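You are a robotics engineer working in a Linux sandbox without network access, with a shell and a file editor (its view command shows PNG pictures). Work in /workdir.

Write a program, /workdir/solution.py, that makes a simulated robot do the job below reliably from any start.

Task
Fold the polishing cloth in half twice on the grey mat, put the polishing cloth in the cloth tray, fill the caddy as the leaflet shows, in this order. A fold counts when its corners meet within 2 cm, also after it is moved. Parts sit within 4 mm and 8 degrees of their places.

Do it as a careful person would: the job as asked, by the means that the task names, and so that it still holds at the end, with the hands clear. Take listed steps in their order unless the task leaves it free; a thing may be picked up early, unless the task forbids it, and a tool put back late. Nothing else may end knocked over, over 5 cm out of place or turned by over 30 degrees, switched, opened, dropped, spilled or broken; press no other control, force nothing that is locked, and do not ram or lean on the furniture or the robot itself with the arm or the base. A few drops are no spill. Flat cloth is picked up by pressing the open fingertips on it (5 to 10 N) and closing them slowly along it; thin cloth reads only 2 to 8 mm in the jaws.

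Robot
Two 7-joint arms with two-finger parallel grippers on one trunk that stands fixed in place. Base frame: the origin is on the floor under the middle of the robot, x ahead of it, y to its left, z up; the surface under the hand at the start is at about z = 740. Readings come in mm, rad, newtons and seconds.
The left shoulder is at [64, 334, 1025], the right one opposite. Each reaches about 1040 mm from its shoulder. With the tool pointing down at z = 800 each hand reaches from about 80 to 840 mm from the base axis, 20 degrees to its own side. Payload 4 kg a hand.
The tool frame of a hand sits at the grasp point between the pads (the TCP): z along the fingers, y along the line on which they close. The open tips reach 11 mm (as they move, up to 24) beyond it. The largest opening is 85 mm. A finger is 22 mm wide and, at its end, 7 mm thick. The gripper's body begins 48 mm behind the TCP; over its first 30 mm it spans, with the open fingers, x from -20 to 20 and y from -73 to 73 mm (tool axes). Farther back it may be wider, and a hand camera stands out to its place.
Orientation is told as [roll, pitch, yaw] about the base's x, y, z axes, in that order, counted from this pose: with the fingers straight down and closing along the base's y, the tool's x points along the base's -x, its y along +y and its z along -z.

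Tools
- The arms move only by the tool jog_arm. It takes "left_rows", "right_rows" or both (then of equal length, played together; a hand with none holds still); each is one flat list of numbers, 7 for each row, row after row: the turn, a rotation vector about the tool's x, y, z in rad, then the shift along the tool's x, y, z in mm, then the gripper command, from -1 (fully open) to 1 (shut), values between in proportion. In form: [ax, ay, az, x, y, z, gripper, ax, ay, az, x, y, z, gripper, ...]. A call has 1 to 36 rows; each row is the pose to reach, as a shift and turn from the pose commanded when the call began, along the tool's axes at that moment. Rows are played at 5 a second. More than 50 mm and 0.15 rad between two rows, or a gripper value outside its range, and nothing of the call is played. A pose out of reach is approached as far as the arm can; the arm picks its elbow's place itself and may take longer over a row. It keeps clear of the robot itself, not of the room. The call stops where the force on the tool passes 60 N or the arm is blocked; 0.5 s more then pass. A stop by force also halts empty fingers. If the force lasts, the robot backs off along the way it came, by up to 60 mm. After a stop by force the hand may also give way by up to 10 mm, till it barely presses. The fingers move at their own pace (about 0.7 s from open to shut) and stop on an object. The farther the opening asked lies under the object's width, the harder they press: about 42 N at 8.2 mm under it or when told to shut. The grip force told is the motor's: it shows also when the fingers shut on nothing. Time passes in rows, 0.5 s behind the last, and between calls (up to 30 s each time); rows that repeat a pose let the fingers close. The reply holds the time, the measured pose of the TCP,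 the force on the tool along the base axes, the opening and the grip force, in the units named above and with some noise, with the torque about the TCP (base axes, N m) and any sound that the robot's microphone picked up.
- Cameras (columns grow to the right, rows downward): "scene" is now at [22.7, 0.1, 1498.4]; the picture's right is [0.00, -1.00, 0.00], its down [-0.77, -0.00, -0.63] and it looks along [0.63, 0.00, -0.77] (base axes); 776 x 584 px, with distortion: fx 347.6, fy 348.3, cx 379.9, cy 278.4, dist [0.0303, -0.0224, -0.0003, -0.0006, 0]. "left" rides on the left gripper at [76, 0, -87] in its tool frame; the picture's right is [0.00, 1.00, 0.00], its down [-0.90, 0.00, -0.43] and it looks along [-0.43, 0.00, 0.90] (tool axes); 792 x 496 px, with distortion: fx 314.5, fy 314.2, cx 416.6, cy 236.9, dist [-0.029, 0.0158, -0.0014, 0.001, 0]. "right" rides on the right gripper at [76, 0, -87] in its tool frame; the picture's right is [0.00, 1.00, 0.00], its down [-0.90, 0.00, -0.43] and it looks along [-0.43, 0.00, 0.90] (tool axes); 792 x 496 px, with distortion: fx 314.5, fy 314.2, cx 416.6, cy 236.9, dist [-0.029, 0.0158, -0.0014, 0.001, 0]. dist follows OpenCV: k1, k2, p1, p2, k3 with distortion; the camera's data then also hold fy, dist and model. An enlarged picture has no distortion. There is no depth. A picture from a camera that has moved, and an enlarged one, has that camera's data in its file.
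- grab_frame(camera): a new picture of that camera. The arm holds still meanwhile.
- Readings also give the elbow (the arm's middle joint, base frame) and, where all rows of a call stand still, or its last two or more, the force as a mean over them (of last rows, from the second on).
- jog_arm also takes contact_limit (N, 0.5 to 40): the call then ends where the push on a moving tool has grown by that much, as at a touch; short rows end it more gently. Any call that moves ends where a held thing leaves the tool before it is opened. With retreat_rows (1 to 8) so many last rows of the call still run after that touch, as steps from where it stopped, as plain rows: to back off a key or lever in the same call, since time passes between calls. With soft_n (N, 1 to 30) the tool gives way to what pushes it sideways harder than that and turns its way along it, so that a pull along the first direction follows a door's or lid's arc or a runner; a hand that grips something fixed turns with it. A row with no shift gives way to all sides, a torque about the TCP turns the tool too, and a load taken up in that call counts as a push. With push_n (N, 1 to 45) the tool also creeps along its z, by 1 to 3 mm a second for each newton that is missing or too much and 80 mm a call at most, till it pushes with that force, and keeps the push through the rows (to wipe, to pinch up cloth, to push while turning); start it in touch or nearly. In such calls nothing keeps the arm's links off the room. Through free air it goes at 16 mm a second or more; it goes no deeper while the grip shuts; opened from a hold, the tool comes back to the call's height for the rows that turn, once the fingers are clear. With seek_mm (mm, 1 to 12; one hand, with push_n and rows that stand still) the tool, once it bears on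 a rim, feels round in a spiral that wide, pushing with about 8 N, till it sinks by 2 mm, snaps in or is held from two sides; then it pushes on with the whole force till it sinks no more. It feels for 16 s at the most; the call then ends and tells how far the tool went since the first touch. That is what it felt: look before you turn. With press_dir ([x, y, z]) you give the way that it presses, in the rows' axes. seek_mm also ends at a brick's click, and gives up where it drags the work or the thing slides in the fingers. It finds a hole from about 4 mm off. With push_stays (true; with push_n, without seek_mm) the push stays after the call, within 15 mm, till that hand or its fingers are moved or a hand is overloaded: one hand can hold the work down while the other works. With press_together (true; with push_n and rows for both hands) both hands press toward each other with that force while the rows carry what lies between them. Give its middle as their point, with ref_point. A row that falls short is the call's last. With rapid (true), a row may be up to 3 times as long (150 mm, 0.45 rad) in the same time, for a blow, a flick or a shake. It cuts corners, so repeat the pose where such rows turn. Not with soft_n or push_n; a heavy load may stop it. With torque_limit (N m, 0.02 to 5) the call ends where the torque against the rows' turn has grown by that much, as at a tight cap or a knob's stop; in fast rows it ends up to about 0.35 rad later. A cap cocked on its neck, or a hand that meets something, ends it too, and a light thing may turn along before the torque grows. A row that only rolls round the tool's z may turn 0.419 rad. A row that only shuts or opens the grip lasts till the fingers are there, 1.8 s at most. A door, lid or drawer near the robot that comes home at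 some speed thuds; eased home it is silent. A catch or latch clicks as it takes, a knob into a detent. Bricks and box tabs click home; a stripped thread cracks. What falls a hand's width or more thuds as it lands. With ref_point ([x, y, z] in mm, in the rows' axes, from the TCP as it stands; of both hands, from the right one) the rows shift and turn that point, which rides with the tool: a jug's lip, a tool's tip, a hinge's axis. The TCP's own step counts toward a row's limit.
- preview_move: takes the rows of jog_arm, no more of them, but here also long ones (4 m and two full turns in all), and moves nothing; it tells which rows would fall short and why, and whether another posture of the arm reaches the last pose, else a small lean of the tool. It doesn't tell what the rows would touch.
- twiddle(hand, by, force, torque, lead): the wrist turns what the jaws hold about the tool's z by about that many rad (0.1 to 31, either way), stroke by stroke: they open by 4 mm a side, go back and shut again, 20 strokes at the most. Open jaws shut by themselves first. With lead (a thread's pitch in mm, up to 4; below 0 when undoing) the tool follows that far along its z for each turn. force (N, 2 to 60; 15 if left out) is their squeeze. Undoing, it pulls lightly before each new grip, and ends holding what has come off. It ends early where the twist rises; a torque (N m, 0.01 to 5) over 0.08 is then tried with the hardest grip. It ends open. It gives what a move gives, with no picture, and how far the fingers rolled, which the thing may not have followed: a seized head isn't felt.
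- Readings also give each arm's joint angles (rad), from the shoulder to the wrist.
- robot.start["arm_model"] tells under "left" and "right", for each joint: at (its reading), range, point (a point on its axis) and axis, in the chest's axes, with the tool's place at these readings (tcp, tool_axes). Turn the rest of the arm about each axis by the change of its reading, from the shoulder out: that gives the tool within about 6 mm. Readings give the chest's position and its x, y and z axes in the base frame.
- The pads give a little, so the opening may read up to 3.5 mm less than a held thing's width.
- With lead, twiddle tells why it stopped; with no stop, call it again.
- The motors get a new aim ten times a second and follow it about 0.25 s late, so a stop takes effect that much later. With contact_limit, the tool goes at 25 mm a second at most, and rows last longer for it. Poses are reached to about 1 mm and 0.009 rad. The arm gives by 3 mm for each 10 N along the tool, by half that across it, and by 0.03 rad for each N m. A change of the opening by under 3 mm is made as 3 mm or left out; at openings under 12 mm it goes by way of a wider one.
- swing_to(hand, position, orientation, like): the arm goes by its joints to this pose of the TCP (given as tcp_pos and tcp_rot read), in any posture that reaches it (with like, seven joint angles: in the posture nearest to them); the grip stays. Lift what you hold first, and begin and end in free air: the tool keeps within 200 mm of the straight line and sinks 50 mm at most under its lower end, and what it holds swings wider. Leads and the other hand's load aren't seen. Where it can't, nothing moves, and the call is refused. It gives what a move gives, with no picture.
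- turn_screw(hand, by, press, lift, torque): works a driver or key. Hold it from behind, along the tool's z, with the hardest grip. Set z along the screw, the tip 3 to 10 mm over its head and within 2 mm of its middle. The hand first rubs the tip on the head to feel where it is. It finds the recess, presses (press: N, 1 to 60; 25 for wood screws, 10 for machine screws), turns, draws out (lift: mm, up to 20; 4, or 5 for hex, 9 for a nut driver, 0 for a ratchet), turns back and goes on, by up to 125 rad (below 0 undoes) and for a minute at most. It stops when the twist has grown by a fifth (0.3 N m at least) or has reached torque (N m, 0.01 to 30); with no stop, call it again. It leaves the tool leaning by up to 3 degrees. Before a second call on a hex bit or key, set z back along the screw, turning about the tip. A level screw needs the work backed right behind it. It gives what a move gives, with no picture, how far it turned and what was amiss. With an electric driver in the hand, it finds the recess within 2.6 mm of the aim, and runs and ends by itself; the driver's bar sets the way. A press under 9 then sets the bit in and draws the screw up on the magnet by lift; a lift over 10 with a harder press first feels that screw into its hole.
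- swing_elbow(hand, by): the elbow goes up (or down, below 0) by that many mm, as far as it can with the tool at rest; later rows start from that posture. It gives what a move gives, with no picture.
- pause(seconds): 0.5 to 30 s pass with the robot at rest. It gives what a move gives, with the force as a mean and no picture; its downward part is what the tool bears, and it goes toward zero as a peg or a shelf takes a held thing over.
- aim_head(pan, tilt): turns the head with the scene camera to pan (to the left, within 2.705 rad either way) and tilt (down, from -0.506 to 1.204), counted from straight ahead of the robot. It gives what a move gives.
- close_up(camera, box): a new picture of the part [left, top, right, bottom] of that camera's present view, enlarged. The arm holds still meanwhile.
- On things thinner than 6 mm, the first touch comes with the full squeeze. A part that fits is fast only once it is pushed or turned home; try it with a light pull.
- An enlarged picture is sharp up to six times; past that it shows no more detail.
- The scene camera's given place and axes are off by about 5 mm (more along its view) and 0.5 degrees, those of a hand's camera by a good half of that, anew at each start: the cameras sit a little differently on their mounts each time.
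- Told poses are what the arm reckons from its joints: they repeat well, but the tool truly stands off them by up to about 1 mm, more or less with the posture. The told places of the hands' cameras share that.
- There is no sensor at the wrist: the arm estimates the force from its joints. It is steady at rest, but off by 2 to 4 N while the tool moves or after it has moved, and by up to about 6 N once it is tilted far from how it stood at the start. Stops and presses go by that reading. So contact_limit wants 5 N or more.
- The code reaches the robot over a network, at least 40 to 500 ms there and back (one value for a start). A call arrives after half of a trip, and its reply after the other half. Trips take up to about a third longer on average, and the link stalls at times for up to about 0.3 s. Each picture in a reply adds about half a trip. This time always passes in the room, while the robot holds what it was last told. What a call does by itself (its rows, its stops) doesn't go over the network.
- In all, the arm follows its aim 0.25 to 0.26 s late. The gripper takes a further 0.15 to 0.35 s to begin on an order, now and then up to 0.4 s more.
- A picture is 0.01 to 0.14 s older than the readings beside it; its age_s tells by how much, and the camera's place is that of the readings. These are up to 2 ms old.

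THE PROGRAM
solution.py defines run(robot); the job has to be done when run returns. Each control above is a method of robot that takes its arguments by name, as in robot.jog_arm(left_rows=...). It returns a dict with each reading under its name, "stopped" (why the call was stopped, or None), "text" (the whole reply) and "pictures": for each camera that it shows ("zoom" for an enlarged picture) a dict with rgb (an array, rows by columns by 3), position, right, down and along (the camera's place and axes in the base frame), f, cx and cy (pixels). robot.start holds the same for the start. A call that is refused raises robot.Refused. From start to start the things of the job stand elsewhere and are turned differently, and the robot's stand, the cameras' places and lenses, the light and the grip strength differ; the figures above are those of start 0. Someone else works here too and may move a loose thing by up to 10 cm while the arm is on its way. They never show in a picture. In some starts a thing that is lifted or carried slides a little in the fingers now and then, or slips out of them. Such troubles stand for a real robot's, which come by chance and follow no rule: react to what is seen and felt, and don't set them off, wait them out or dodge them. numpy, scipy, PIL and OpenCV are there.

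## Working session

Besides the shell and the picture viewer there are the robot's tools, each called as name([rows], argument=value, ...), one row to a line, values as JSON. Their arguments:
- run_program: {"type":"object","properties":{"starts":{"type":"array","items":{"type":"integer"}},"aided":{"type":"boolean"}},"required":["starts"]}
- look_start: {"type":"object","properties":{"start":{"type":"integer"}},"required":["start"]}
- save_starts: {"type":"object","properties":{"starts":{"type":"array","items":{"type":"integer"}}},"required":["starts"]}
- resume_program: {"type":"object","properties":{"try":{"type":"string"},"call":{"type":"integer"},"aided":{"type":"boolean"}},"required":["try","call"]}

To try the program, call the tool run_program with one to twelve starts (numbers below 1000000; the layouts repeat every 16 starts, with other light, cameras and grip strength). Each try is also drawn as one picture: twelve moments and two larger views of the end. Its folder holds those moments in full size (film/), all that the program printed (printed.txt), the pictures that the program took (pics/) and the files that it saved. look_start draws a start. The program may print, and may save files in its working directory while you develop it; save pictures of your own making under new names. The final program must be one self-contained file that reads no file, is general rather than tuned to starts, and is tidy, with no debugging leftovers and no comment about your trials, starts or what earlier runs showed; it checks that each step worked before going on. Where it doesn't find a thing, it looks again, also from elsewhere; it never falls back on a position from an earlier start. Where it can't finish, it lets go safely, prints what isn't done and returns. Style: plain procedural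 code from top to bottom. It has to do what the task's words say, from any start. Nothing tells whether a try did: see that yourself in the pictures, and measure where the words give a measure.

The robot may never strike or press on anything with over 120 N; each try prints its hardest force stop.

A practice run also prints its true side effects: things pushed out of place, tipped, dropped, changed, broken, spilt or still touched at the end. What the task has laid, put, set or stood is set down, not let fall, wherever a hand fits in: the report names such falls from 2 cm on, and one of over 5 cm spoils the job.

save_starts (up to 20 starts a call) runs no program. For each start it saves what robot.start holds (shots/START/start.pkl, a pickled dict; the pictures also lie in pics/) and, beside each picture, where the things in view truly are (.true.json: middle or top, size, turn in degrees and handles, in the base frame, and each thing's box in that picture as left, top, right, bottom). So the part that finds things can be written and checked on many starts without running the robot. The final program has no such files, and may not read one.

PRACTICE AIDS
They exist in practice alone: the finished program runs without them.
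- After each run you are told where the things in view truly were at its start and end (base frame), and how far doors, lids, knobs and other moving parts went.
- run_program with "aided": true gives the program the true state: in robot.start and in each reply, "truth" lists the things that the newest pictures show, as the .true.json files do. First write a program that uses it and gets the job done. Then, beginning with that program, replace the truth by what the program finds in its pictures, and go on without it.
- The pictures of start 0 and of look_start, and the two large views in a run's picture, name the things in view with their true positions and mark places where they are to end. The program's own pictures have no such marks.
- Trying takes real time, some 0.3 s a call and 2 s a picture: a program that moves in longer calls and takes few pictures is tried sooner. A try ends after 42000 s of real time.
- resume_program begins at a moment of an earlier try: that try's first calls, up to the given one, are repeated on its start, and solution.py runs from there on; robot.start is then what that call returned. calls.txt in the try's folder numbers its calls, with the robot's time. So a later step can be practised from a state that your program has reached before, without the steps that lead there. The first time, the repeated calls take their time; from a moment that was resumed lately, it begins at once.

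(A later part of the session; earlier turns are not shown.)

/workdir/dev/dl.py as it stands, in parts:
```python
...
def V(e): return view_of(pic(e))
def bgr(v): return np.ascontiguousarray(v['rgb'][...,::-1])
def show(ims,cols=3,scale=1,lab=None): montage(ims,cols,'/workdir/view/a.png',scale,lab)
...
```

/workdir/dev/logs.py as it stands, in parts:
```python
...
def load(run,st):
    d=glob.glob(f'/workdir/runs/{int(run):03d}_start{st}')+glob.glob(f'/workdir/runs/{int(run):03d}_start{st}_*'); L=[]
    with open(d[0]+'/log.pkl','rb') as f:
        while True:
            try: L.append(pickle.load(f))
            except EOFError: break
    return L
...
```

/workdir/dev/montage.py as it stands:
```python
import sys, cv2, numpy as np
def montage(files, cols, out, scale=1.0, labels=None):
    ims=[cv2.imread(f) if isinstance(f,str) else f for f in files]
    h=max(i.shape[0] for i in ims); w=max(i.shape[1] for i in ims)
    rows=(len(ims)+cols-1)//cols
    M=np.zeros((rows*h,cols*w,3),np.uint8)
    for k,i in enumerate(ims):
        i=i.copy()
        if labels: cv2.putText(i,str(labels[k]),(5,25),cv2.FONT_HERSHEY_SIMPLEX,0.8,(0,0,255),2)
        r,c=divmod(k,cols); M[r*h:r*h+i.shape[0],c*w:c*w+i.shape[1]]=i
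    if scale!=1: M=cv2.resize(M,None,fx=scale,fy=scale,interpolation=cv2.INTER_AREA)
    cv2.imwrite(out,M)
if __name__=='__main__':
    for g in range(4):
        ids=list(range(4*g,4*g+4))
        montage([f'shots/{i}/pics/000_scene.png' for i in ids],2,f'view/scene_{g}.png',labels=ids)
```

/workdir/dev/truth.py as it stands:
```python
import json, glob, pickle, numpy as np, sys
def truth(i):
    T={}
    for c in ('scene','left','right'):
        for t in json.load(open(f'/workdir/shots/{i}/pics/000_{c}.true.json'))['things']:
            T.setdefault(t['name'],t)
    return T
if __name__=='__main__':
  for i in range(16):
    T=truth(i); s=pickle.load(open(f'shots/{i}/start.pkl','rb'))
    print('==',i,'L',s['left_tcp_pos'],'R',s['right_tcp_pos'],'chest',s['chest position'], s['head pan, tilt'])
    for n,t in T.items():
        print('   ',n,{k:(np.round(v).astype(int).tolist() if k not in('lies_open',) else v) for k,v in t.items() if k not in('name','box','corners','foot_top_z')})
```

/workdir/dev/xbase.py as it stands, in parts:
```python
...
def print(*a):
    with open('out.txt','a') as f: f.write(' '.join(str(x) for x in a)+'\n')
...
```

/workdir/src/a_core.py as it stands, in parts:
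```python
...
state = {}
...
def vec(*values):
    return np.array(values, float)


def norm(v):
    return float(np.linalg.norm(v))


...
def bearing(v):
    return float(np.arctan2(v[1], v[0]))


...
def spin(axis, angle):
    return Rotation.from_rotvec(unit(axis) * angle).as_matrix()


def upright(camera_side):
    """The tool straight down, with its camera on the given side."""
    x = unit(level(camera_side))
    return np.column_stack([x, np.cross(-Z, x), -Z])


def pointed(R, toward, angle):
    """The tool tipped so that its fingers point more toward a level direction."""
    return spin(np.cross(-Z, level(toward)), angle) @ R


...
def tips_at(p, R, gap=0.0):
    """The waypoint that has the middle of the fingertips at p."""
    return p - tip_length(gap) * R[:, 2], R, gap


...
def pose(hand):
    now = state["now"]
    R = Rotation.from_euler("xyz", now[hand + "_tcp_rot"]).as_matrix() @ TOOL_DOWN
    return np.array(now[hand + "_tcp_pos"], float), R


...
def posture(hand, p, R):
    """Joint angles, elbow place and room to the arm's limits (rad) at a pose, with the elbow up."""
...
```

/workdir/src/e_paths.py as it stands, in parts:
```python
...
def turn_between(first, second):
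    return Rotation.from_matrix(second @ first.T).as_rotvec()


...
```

View /workdir/view/a.png

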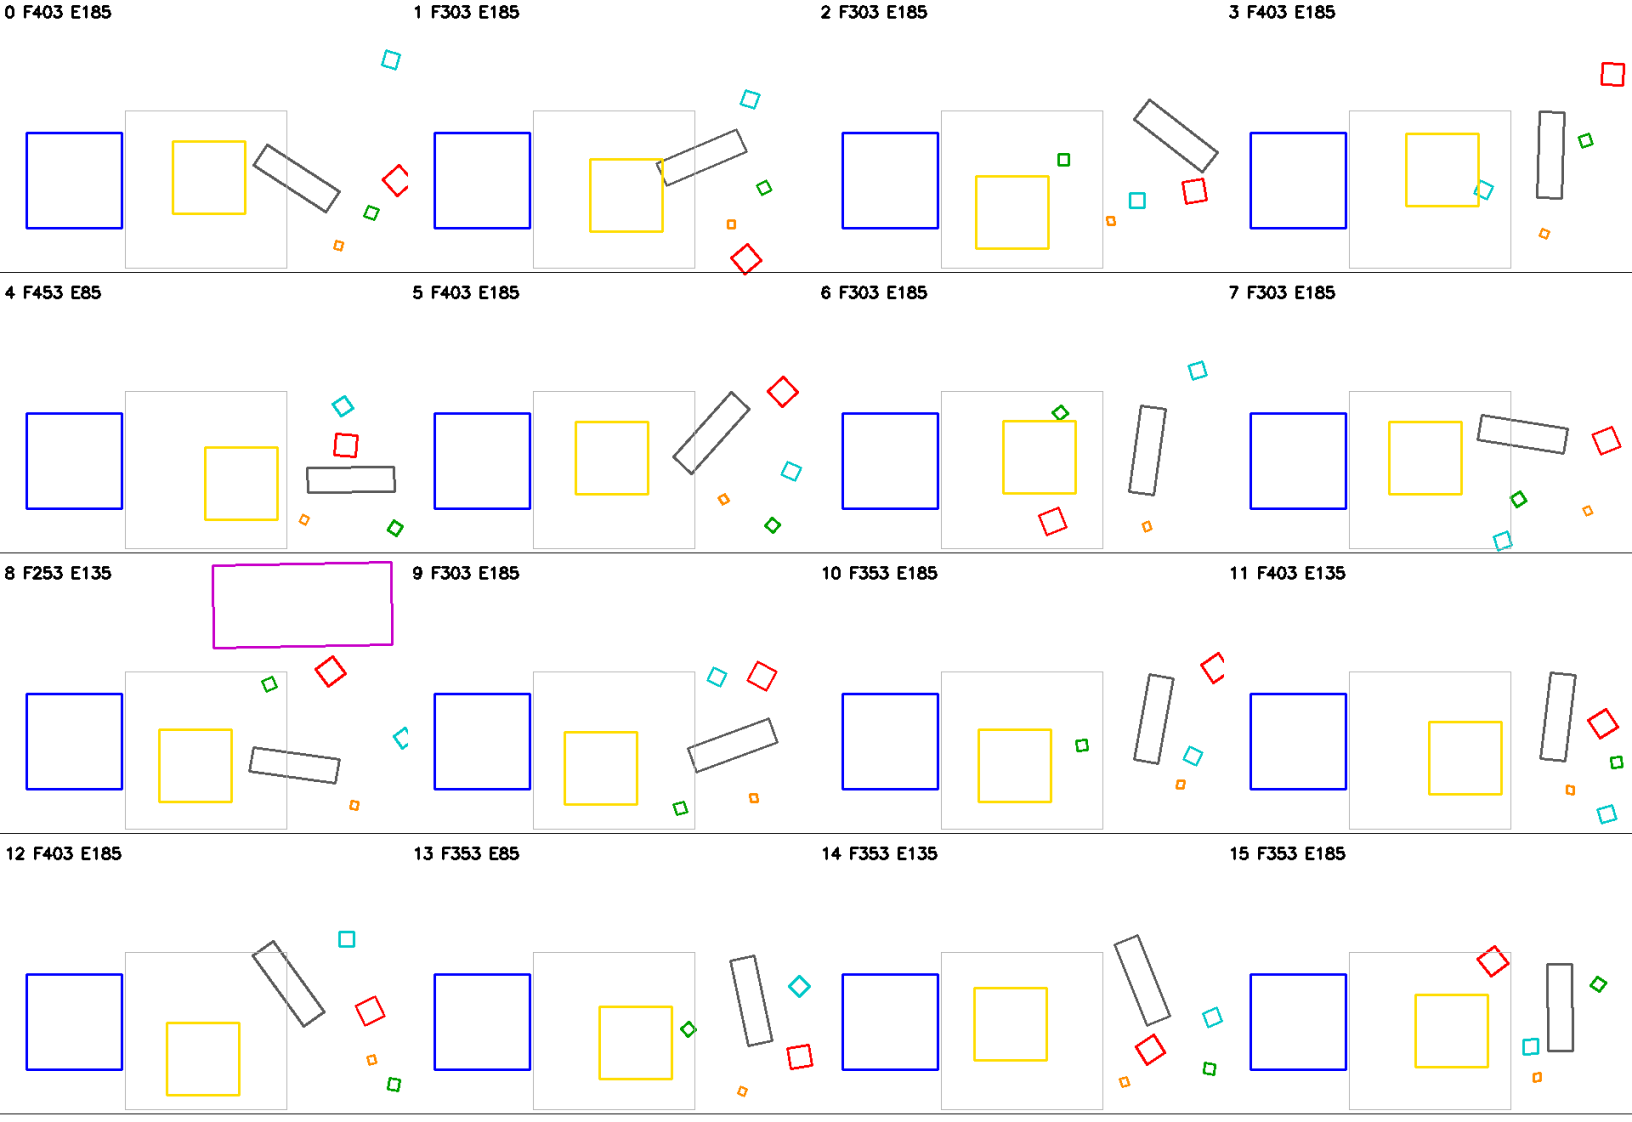

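```bash
cd /workdir; ls runs | sed 's/_start/:/' | tr '\n' ' '; echo; cat runs/011_start5*/out.txt | grep -v '^#' | cut -c1-170; python3 - <<'E'
exec(open('dev/dl.py').read())
P=[e for e in load(11,5) if 'pic' in e]; print([(e['n'],e['who'][:6]) for e in P])
P=[e for e in P if e['who'].startswith(('K<','hz'))]
show([bgr(V(e)) for e in P[:12]],4,0.55,[str(e['n']) for e in P[:12]])
E
```

```text
002:0 003:0 004:4 004:5 005:21 005:37 005:5 005:53 005:69 005:85 006:101 006:117 006:133 006:149 006:165 006:181 006:21 006:37 006:5 006:53 006:69 006:85 007:101 007:117 007:133 007:149 007:165 007:181 007:21 007:37 007:5 007:53 007:69 007:85 008:21 008:37 008:5 008:53 008:69 008:85 009:5 010:5 011:5 012:7 013:0 013:11 013:13 013:4 013:7 013:8 014:0 014:11 014:12 014:4 014:7 014:8 
pat 5.40 4.00
K [[453,164,741],[444,-151,743],[755,-160,749],[749,136,751]]
F 5.30 6.80
K hang [[428,136,1073],[427,-141,1079],[462,-164,787],[447,136,796]] 1095.00
tension [-2.2, -1.2, -1.9] [-0.9, 1.4, 0.4]
K laid [[728,137,773],[727,-140,779],[460,-172,741],[454,142,741]] 789.00
K held [[475,123,748],[477,-156,754],[457,-173,741],[460,142,741]] 758.00
K fold1 [[474,129,743],[468,-164,748],[456,-173,741],[458,142,741]] 755.00
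E1 fold1 [16,-13,2] [12,9,7]
pat 6.10 7.40
K patted [[474,136,744],[463,-169,747],[456,-173,741],[458,142,741]] 754.00
E1 patted [16,-6,3] [7,4,6]
slide 5.60 5.80
K slid [[449,143,741],[455,-169,748],[456,-173,741],[455,143,741]] 750.00
E1 slid [-6,0,0] [-1,4,7]
F 5.30
F 3.80
W 3.60 3.60
K fold2 [[462,-166,772],[457,-167,749],[457,-172,741],[476,-156,759]] 772.00
E2 fold2 32 [[-6,-7,1],[-6,-2,9],[-1,-1,32],[13,9,19]]
pat 7.40
K patted [[452,-175,757],[456,-168,747],[457,-172,741],[473,-159,756]] 765.00
E2 patted 26 [[-2,-4,1],[-4,0,7],[-8,-6,17],[14,10,16]]
slide 4.00
K slid [[439,-182,749],[452,-171,743],[457,-172,741],[455,-169,755]] 762.00
E2 slid 22 [[6,2,1],[1,2,3],[-12,-8,9],[4,4,15]]
F 5.70
F 6.40
W 8.00 3.60
K lift3 [[499,-135,806],[458,-124,751],[450,-143,741],[502,-143,816]] 818.00
E2 lift3 91 [[-27,-7,1],[-19,12,11],[22,1,66],[25,-7,76]]
K tray [[558,223,757],[660,373,750],[630,361,745],[548,239,767]] 828.00
E2 tray 182 [[31,62,5],[61,74,10],[-41,-76,17],[-51,-60,27]]
pat 4.70
K patted [[550,217,747],[660,373,750],[630,361,745],[540,235,755]] 828.00
E2 patted 191 [[35,64,5],[65,76,10],[-45,-80,7],[-55,-62,15]]
[(1, 'Kq<exp'), (7, 'Kq<exp'), (11, 'K<expe'), (12, 'K<expe'), (14, 'K<expe'), (16, 'K<expe'), (20, 'K<E1<e'), (25, 'K<E1<e'), (33, 'K<E1<e'), (36, 'hz<exp'), (44, 'K<E2<e'), (48, 'K<E2<e'), (53, 'K<E2<e'), (56, 'hz<exp'), (61, 'K<E2<e'), (67, 'K<E2<e'), (71, 'K<E2<e')]
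```

View /workdir/view/a.png

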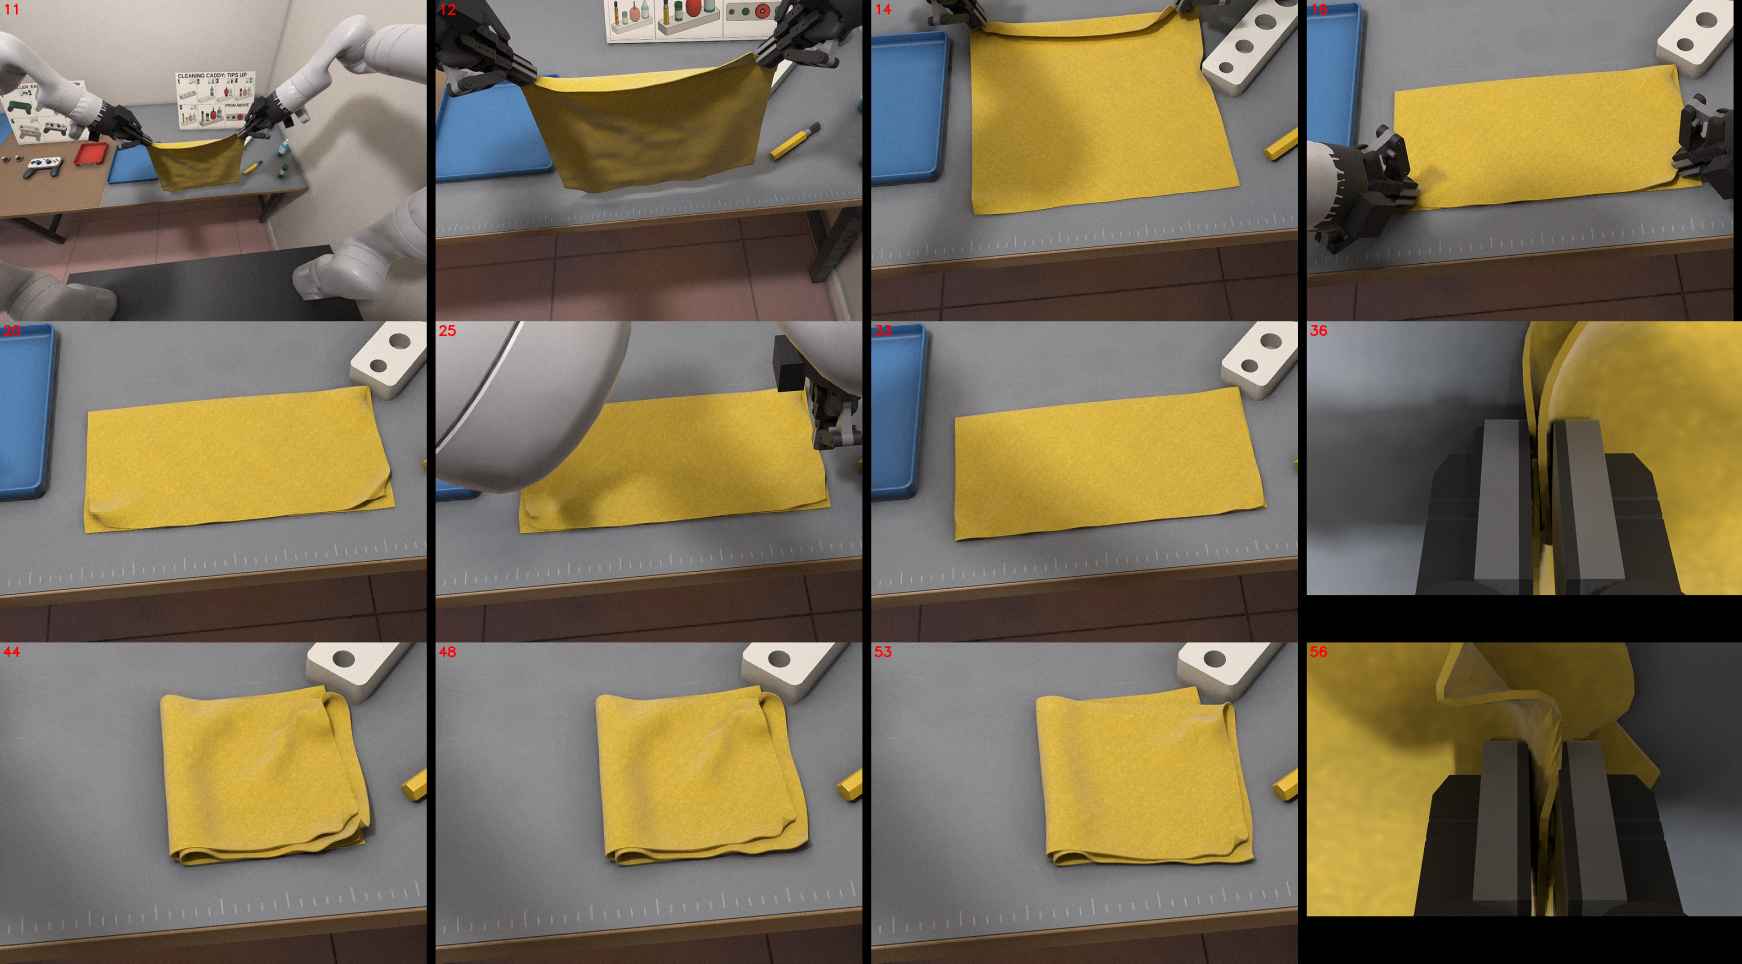

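```bash
cd /workdir; python3 - <<'E'
exec(open('dev/dl.py').read())
np.set_printoptions(precision=2,suppress=True)
for e in load(11,5):
    if 'right_rows' in e['kw']:
        state['now']=e['r']; p,R=pose('right'); a,el,room=posture('right',p,R)
        print(e['n'],p.round(),R[:,2],round(np.degrees(bearing(R[:,0]))),np.round(e['r']['right_elbow']),el.round()[1],end=' | \n' if e['n']%2 else ' | ')
print()
for F in (253,353,453):
  for lab,R in (('vert',upright(X)),('in.5',pointed(upright(X),Y,.5)),('in.8',pointed(upright(X),Y,.8)),('fw.5',pointed(upright(X),X,.5)),('both',pointed(upright(X),X+Y,.7))):
    print(F,lab,[max([z for z in range(900,1400,10) if posture('right',tips_at(vec(F+u,y,z),R)[0],R)[2]>.12]+[0]) for u,y in ((25,-140),(25,-300),(120,0),(120,-140),(120,-300))],end='; ')
  print()
E
```

```text
4 [ 740. -150.  765.] [ 0. -0. -1.] -90 [ 430. -160. 1131.] -229.0 | 5 [ 743. -153.  765.] [ 0.  0. -1.] -90 [ 433. -165. 1127.] -231.0 | 
6 [ 743. -156.  853.] [ 0. -0. -1.] -90 [ 429. -180. 1160.] -233.0 | 8 [ 451. -144.  762.] [ 0.01  0.01 -1.  ] -47 [ 259. -103. 1318.] -214.0 | 9 [ 466. -130.  765.] [ 0.  0. -1.] -47 [ 261.  -93. 1309.] -207.0 | 
10 [ 425. -152. 1094.] [ 0.12  0.56 -0.82] -84 [  88. -315. 1444.] -331.0 | 13 [ 726. -145.  797.] [ 0.09  0.29 -0.95] -77 [ 410. -184. 1207.] -278.0 | 
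15 [ 470. -163.  769.] [ 0.39  0.41 -0.82] -44 [ 318. -157. 1308.] -291.0 | 
17 [ 470. -163.  772.] [ 0.39  0.41 -0.82] -44 [ 315. -158. 1312.] -291.0 | 
18 [ 462. -170.  843.] [ 0.39  0.41 -0.82] -44 [ 243. -205. 1383.] -307.0 | 19 [ 470. -291.  920.] [ 0.39  0.41 -0.82] -44 [ 199. -286. 1420.] -365.0 | 
23 [ 474. -158.  766.] [-0.  0. -1.] -90 [ 261.  -73. 1291.] -224.0 | 
24 [ 474. -159.  854.] [ 0.  0. -1.] -90 [ 218.  -91. 1333.] -246.0 | 29 [ 478. -155.  766.] [ 0.  0. -1.] -90 [ 262.  -73. 1290.] -223.0 | 
30 [ 472. -158.  766.] [ 0.01  0.   -1.  ] -90 [ 260.  -75. 1294.] -225.0 | 31 [ 470. -159.  853.] [ 0.  0. -1.] -90 [ 215.  -93. 1336.] -247.0 | 
32 [ 470. -291.  920.] [ 0.  0. -1.] -90 [ 222. -168. 1378.] -317.0 | 34 [457. 140. 763.] [ 0.04 -0.04 -1.  ] 45 [ 240.  -17. 1241.] -53.0 | 35 [472. 126. 766.] [ 0.04 -0.03 -1.  ] 45 [ 249.  -25. 1245.] -63.0 | 
37 [465. 125. 768.] [ 0.37 -0.04 -0.93] 47 [ 150.    7. 1260.] -48.0 | 
40 [ 464. -160.  775.] [ 0.31  0.29 -0.91] -48 [ 339. -392. 1334.] -267.0 | 41 [ 464. -160.  777.] [ 0.31  0.29 -0.91] -49 [ 336. -390. 1337.] -267.0 | 
42 [ 459. -165.  833.] [ 0.31  0.29 -0.91] -48 [ 258. -344. 1396.] -285.0 | 43 [ 470. -291.  920.] [ 0.31  0.29 -0.91] -49 [ 162. -356. 1432.] -348.0 | 
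45 [ 481. -151.  768.] [ 0.  0. -1.] -90 [ 282. -130. 1321.] -220.0 | 
46 [ 481. -151.  853.] [ 0.  0. -1.] -90 [ 236. -150. 1362.] -242.0 | 47 [ 469. -291.  920.] [ 0.  0. -1.] -90 [ 214. -231. 1404.] -317.0 | 
49 [ 486. -144.  768.] [ 0.  0. -1.] -90 [ 283. -126. 1317.] -218.0 | 
50 [ 471. -156.  769.] [ 0.01  0.   -1.  ] -90 [ 278. -134. 1326.] -223.0 | 51 [ 470. -157.  854.] [ 0.  0. -1.] -90 [ 230. -153. 1367.] -246.0 | 
52 [ 470. -291.  919.] [ 0.  0. -1.] -90 [ 215. -230. 1403.] -317.0 | 54 [ 452. -171.  763.] [ 0.06  0.06 -1.  ] -45 [ 291. -200. 1352.] -239.0 | 55 [ 469. -155.  767.] [ 0.07  0.06 -1.  ] -44 [ 291. -188. 1347.] -232.0 | 
57 [ 468. -160.  769.] [ 0.06  0.26 -0.96] -44 [ 319. -274. 1352.] -271.0 | 
60 [ 492. -136.  821.] [ 0.37  0.41 -0.83] -40 [ 324. -440. 1334.] -283.0 | 62 [688. 236. 936.] [ 0.42  0.42 -0.81] -45 [ 288.  -47. 1237.] -97.0 | 63 [554. 235. 768.] [ 0.42  0.42 -0.8 ] -46 [ 253.  -27. 1245.] -57.0 | 
64 [554. 232. 770.] [ 0.42  0.41 -0.81] -46 [ 251.  -28. 1247.] -59.0 | 65 [548. 225. 838.] [ 0.42  0.41 -0.81] -46 [ 213.  -38. 1286.] -84.0 | 
66 [ 471. -108.  914.] [-0.01 -0.01 -1.  ] -91 [ 190. -107. 1357.] -233.0 | 
253 vert [1220, 1210, 1180, 1210, 1220]; 253 in.5 [1290, 1180, 1320, 1290, 1210]; 253 in.8 [1290, 1150, 1390, 1320, 1180]; 253 fw.5 [1310, 1350, 1320, 1350, 1380]; 253 both [1390, 1220, 1390, 1390, 1360]; 
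353 vert [1210, 1220, 1140, 1180, 1200]; 353 in.5 [1290, 1210, 1280, 1260, 1200]; 353 in.8 [1320, 1180, 1370, 1310, 1190]; 353 fw.5 [1350, 1380, 1310, 1360, 1380]; 353 both [1390, 1360, 1390, 1390, 1390]; 
453 vert [1180, 1200, 1070, 1130, 1150]; 453 in.5 [1260, 1200, 1210, 1210, 1170]; 453 in.8 [1310, 1190, 1300, 1270, 1170]; 453 fw.5 [1360, 1380, 1270, 1330, 1360]; 453 both [1390, 1390, 1370, 1390, 1380]; 
```

```bash
cd /workdir; cat > dev/q7.py <<'E'
exec(open('dev/dl.py').read())
import pickle
np.set_printoptions(precision=2,suppress=True,linewidth=200)
S=pickle.load(open('shots/5/start.pkl','rb')); AM=S['arm_model']; C0=np.array(S['chest position'])
def fk(h,q):
    m=AM[h]; R=np.eye(3); t=np.zeros(3); pts=[]; ax=[]
    for j,a in zip(m['joints'],q):
        p=R@np.array(j['point'])+t; w=R@np.array(j['axis']); pts.append(p+C0); ax.append(w)
        Q=spin(w,a-j['at']); t=Q@(t-p)+p; R=Q@R
    p=R@np.array(m['tcp'])+t+C0; ax=np.array(ax); pts=np.array(pts)
    return p,R@np.array(m['tool_axes']).T,np.vstack([np.cross(ax,p-pts).T/1000,ax.T]),pts
def nullv(J): return np.linalg.svd(J)[2][-1]
def sim(h,q,rows,p0,R0,W=np.ones(7)):
    q=q.copy(); pa,Ra,_,_=fk(h,q)
    for r in np.reshape(rows,(-1,7)):
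        p=pa+Ra@r[3:6]; R=Ra@Rotation.from_rotvec(r[:3]).as_matrix()
        for _ in range(3):
            pc,Rc,J,_=fk(h,q); e=np.r_[(p-pc)/1000,turn_between(Rc,R)]
            q+=W*(np.linalg.pinv(J*W)@e)
    return q
if __name__=='__main__':
  print(list(AM['right'].keys()) if isinstance(AM['right'],dict) else type(AM['right']))
  prev=None
  for e in load(11,5):
    if 'right_rows' in e['kw'] and prev is not None:
        q0=np.array(prev['right_joint angles']); q1=np.array(e['r']['right_joint angles']); q=sim('right',q0,e['kw']['right_rows'],0,0)
        if norm(q1-q0)>.2: print(e['n'],len(e['kw']['right_rows'])//7,fk('right',q)[3][3].round(),np.round(e['r']['right_elbow']),q1,q1-q,np.round(e['r']['left_elbow']))
    if 'right_tcp_pos' in e['r']: prev=e['r']
E
python3 dev/q7.py
```

```text
['at', 'range', 'point', 'axis', 'slides', 'tcp', 'tool_axes']Traceback (most recent call last):
  File "/workdir/dev/q7.py", line 26, in <module>
    q0=np.array(prev['right_joint angles']); q1=np.array(e['r']['right_joint angles']); q=sim('right',q0,e['kw']['right_rows'],0,0)
                                                                                          ~~~^^^^^^^^^^^^^^^^^^^^^^^^^^^^^^^^^^^^^^
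  File "/workdir/dev/q7.py", line 14, in sim
    q=q.copy(); pa,Ra,_,_=fk(h,q)
                          ~~^^^^^
  File "/workdir/dev/q7.py", line 7, in fk
    for j,a in zip(m['joints'],q):
                   ~^^^^^^^^^^
KeyError: 'joints'
```

```bash
cd /workdir; sed -i "s/for j,a in zip(m\['joints'\],q):/for j,a in zip([dict(at=x,point=y,axis=z) for x,y,z in zip(m['at'],m['point'],m['axis'])],q):/" dev/q7.py; python3 dev/q7.py
```

```text
['at', 'range', 'point', 'axis', 'slides', 'tcp', 'tool_axes']
4 13 [ 430. -157. 1128.] [ 430. -160. 1131.] [ 0.45  1.31  0.81  0.61 -0.79  1.4  -1.59] [-0.01 -0.01 -0.03 -0.    0.03 -0.01 -0.01] [ 437.  190. 1150.]
6 3 [ 430. -182. 1161.] [ 429. -180. 1160.] [ 0.41  1.23  0.85  0.46 -0.79  1.59 -1.64] [ 0.01  0.    0.03  0.01 -0.02 -0.    0.  ] [ 437.  190. 1150.]
8 11 [ 259.  -98. 1314.] [ 259. -103. 1318.] [ 0.87  0.79  0.65  1.93 -0.77  0.68 -0.55] [-0.01 -0.01 -0.01  0.01  0.   -0.    0.02] [ 280.  140. 1329.]
10 21 [  86. -315. 1444.] [  88. -315. 1444.] [ 0.72  0.07  0.76  1.84 -0.69  1.23 -1.25] [-0.03  0.01 -0.04  0.01 -0.   -0.01  0.  ] [  87.  321. 1445.]
13 17 [ 409. -181. 1207.] [ 410. -184. 1207.] [ 0.41  1.11  0.68  1.02 -0.99  1.19 -1.03] [-0.01 -0.   -0.01 -0.01  0.01 -0.   -0.01] [ 412.  202. 1217.]
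15 14 [ 324. -205. 1328.] [ 318. -157. 1308.] [ 0.61  0.82  0.66  2.4  -2.12  0.93  1.09] [ 0.15  0.06  0.22  0.01  0.07  0.14 -0.12] [ 304.  167. 1326.]
18 5 [ 243. -205. 1382.] [ 243. -205. 1383.] [ 0.63  0.55  0.69  2.39 -1.85  0.74  0.86] [ 0. -0. -0.  0. -0. -0. -0.] [ 232.  226. 1395.]
19 5 [ 200. -284. 1419.] [ 199. -286. 1420.] [ 0.36  0.34  0.82  2.25 -1.23  0.87  0.59] [-0.01 -0.   -0.01 -0.    0.   -0.   -0.  ] [ 181.  316. 1428.]
23 13 [ 260.  -69. 1287.] [ 261.  -73. 1291.] [ 0.93  0.88  0.85  1.87 -0.9   0.83 -1.17] [-0.01 -0.01 -0.02 -0.    0.02 -0.01 -0.01] [ 210.   63. 1314.]
24 3 [ 217.  -93. 1334.] [ 218.  -91. 1333.] [ 1.02  0.74  1.    1.81 -0.73  1.01 -1.29] [ 0.    0.01  0.    0.   -0.01 -0.    0.01] [ 211.   63. 1313.]
29 6 [ 262.  -70. 1286.] [ 262.  -73. 1290.] [ 0.93  0.88  0.85  1.86 -0.89  0.84 -1.18] [-0.   -0.01 -0.01  0.    0.01 -0.01 -0.01] [ 206.   65. 1317.]
31 3 [ 215.  -95. 1337.] [ 215.  -93. 1336.] [ 1.02  0.73  0.99  1.83 -0.72  1.   -1.29] [ 0.    0.    0.01  0.01 -0.01  0.    0.01] [ 206.   65. 1317.]
32 5 [ 221. -168. 1378.] [ 222. -168. 1378.] [ 0.83  0.56  1.1   1.84 -0.57  1.09 -1.09] [-0. -0.  0. -0. -0.  0.  0.] [ 224.  154. 1370.]
34 21 [ 239.  -18. 1242.] [ 240.  -17. 1241.] [ 1.06  1.03  0.37  1.17 -0.32  1.    0.1 ] [-0.    0.    0.   -0.01 -0.    0.01  0.  ] [ 224.  153. 1370.]
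37 3 [ 146.    7. 1262.] [ 150.    7. 1260.] [ 1.33  0.97  0.57  1.49 -0.2   0.6  -0.09] [-0.01  0.   -0.01 -0.    0.    0.    0.  ] [ 224.  153. 1370.]
40 17 [ 341. -400. 1329.] [ 339. -392. 1334.] [-0.2   0.76 -0.62  2.27 -0.83 -0.26 -0.2 ] [ 0.03 -0.01  0.04  0.    0.07  0.02 -0.07] [ 347.   33. 1105.]
42 5 [ 236. -327. 1407.] [ 258. -344. 1396.] [-0.04  0.5  -0.37  2.26 -0.94  0.04 -0.17] [-0.09  0.06 -0.13  0.01  0.02 -0.09 -0.  ] [ 363.   46. 1093.]
43 12 [ 162. -355. 1432.] [ 162. -356. 1432.] [-0.2   0.26 -0.05  2.15 -0.65  0.56 -0.16] [-0.01  0.   -0.01  0.    0.   -0.   -0.  ] [ 210.  218. 1402.]
45 12 [ 291. -147. 1325.] [ 282. -130. 1321.] [ 0.75  0.78  0.54  1.83 -0.6   0.69 -1.44] [ 0.06  0.01  0.1   0.   -0.09  0.04  0.09] [ 210.  217. 1401.]
46 3 [ 235. -149. 1362.] [ 236. -150. 1362.] [ 0.82  0.63  0.64  1.77 -0.47  0.89 -1.54] [-0.01  0.   -0.01  0.   -0.   -0.01  0.  ] [ 210.  217. 1401.]
47 4 [ 214. -230. 1403.] [ 214. -231. 1404.] [ 0.61  0.44  0.72  1.84 -0.35  0.99 -1.31] [-0.01 -0.   -0.01 -0.    0.01  0.   -0.  ] [ 210.  217. 1401.]
49 10 [ 285. -129. 1319.] [ 283. -126. 1317.] [ 0.76  0.79  0.55  1.8  -0.6   0.71 -1.45] [ 0.01  0.    0.01 -0.   -0.01  0.01  0.01] [ 210.  217. 1401.]
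51 3 [ 229. -153. 1367.] [ 230. -153. 1367.] [ 0.83  0.61  0.65  1.81 -0.47  0.87 -1.52] [-0.    0.   -0.01  0.    0.   -0.   -0.  ] [ 210.  217. 1401.]
52 4 [ 214. -228. 1403.] [ 215. -230. 1403.] [ 0.61  0.44  0.73  1.84 -0.35  0.99 -1.3 ] [-0.01 -0.   -0.01 -0.    0.   -0.   -0.  ] [ 210.  217. 1401.]
54 9 [ 293. -199. 1350.] [ 291. -200. 1352.] [ 0.54  0.68  0.25  2.03 -0.5   0.41 -0.67] [ 0.   -0.01 -0.   -0.    0.02  0.   -0.02] [ 210.  217. 1401.]
57 2 [ 315. -279. 1356.] [ 319. -274. 1352.] [ 0.23  0.68  0.01  2.02 -0.67  0.4  -0.39] [ 0.01  0.02  0.01 -0.   -0.03 -0.    0.02] [ 210.  217. 1401.]
60 10 [ 206. -361. 1418.] [ 324. -440. 1334.] [-0.37  0.76 -0.81  2.24 -0.75 -0.23 -0.06] [-0.2   0.39 -0.47  0.22  0.1  -0.6   0.1 ] [ 145.  -16. 1249.]
62 16 [ 280.  -45. 1242.] [ 288.  -47. 1237.] [ 0.91  1.03  0.59  0.8  -0.74  0.81 -1.18] [-0.02  0.02 -0.03 -0.02  0.03  0.   -0.02] [ 334.  206. 1319.]
63 11 [ 252.  -27. 1245.] [ 253.  -27. 1245.] [ 1.02  1.02  0.27  1.41 -0.9   0.15 -0.9 ] [-0.    0.   -0.   -0.    0.03 -0.01 -0.03] [ 334.  223. 1326.]
65 5 [ 212.  -38. 1287.] [ 213.  -38. 1286.] [ 1.11  0.9   0.42  1.44 -0.85  0.3  -0.99] [-0.    0.   -0.01  0.    0.   -0.01 -0.  ] [ 281.  210. 1362.]
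66 9 [ 189. -104. 1355.] [ 190. -107. 1357.] [ 1.07  0.65  0.94  1.65 -0.56  1.15 -1.57] [-0.01 -0.01 -0.01  0.    0.   -0.01 -0.  ] [ 231.  279. 1406.]
```

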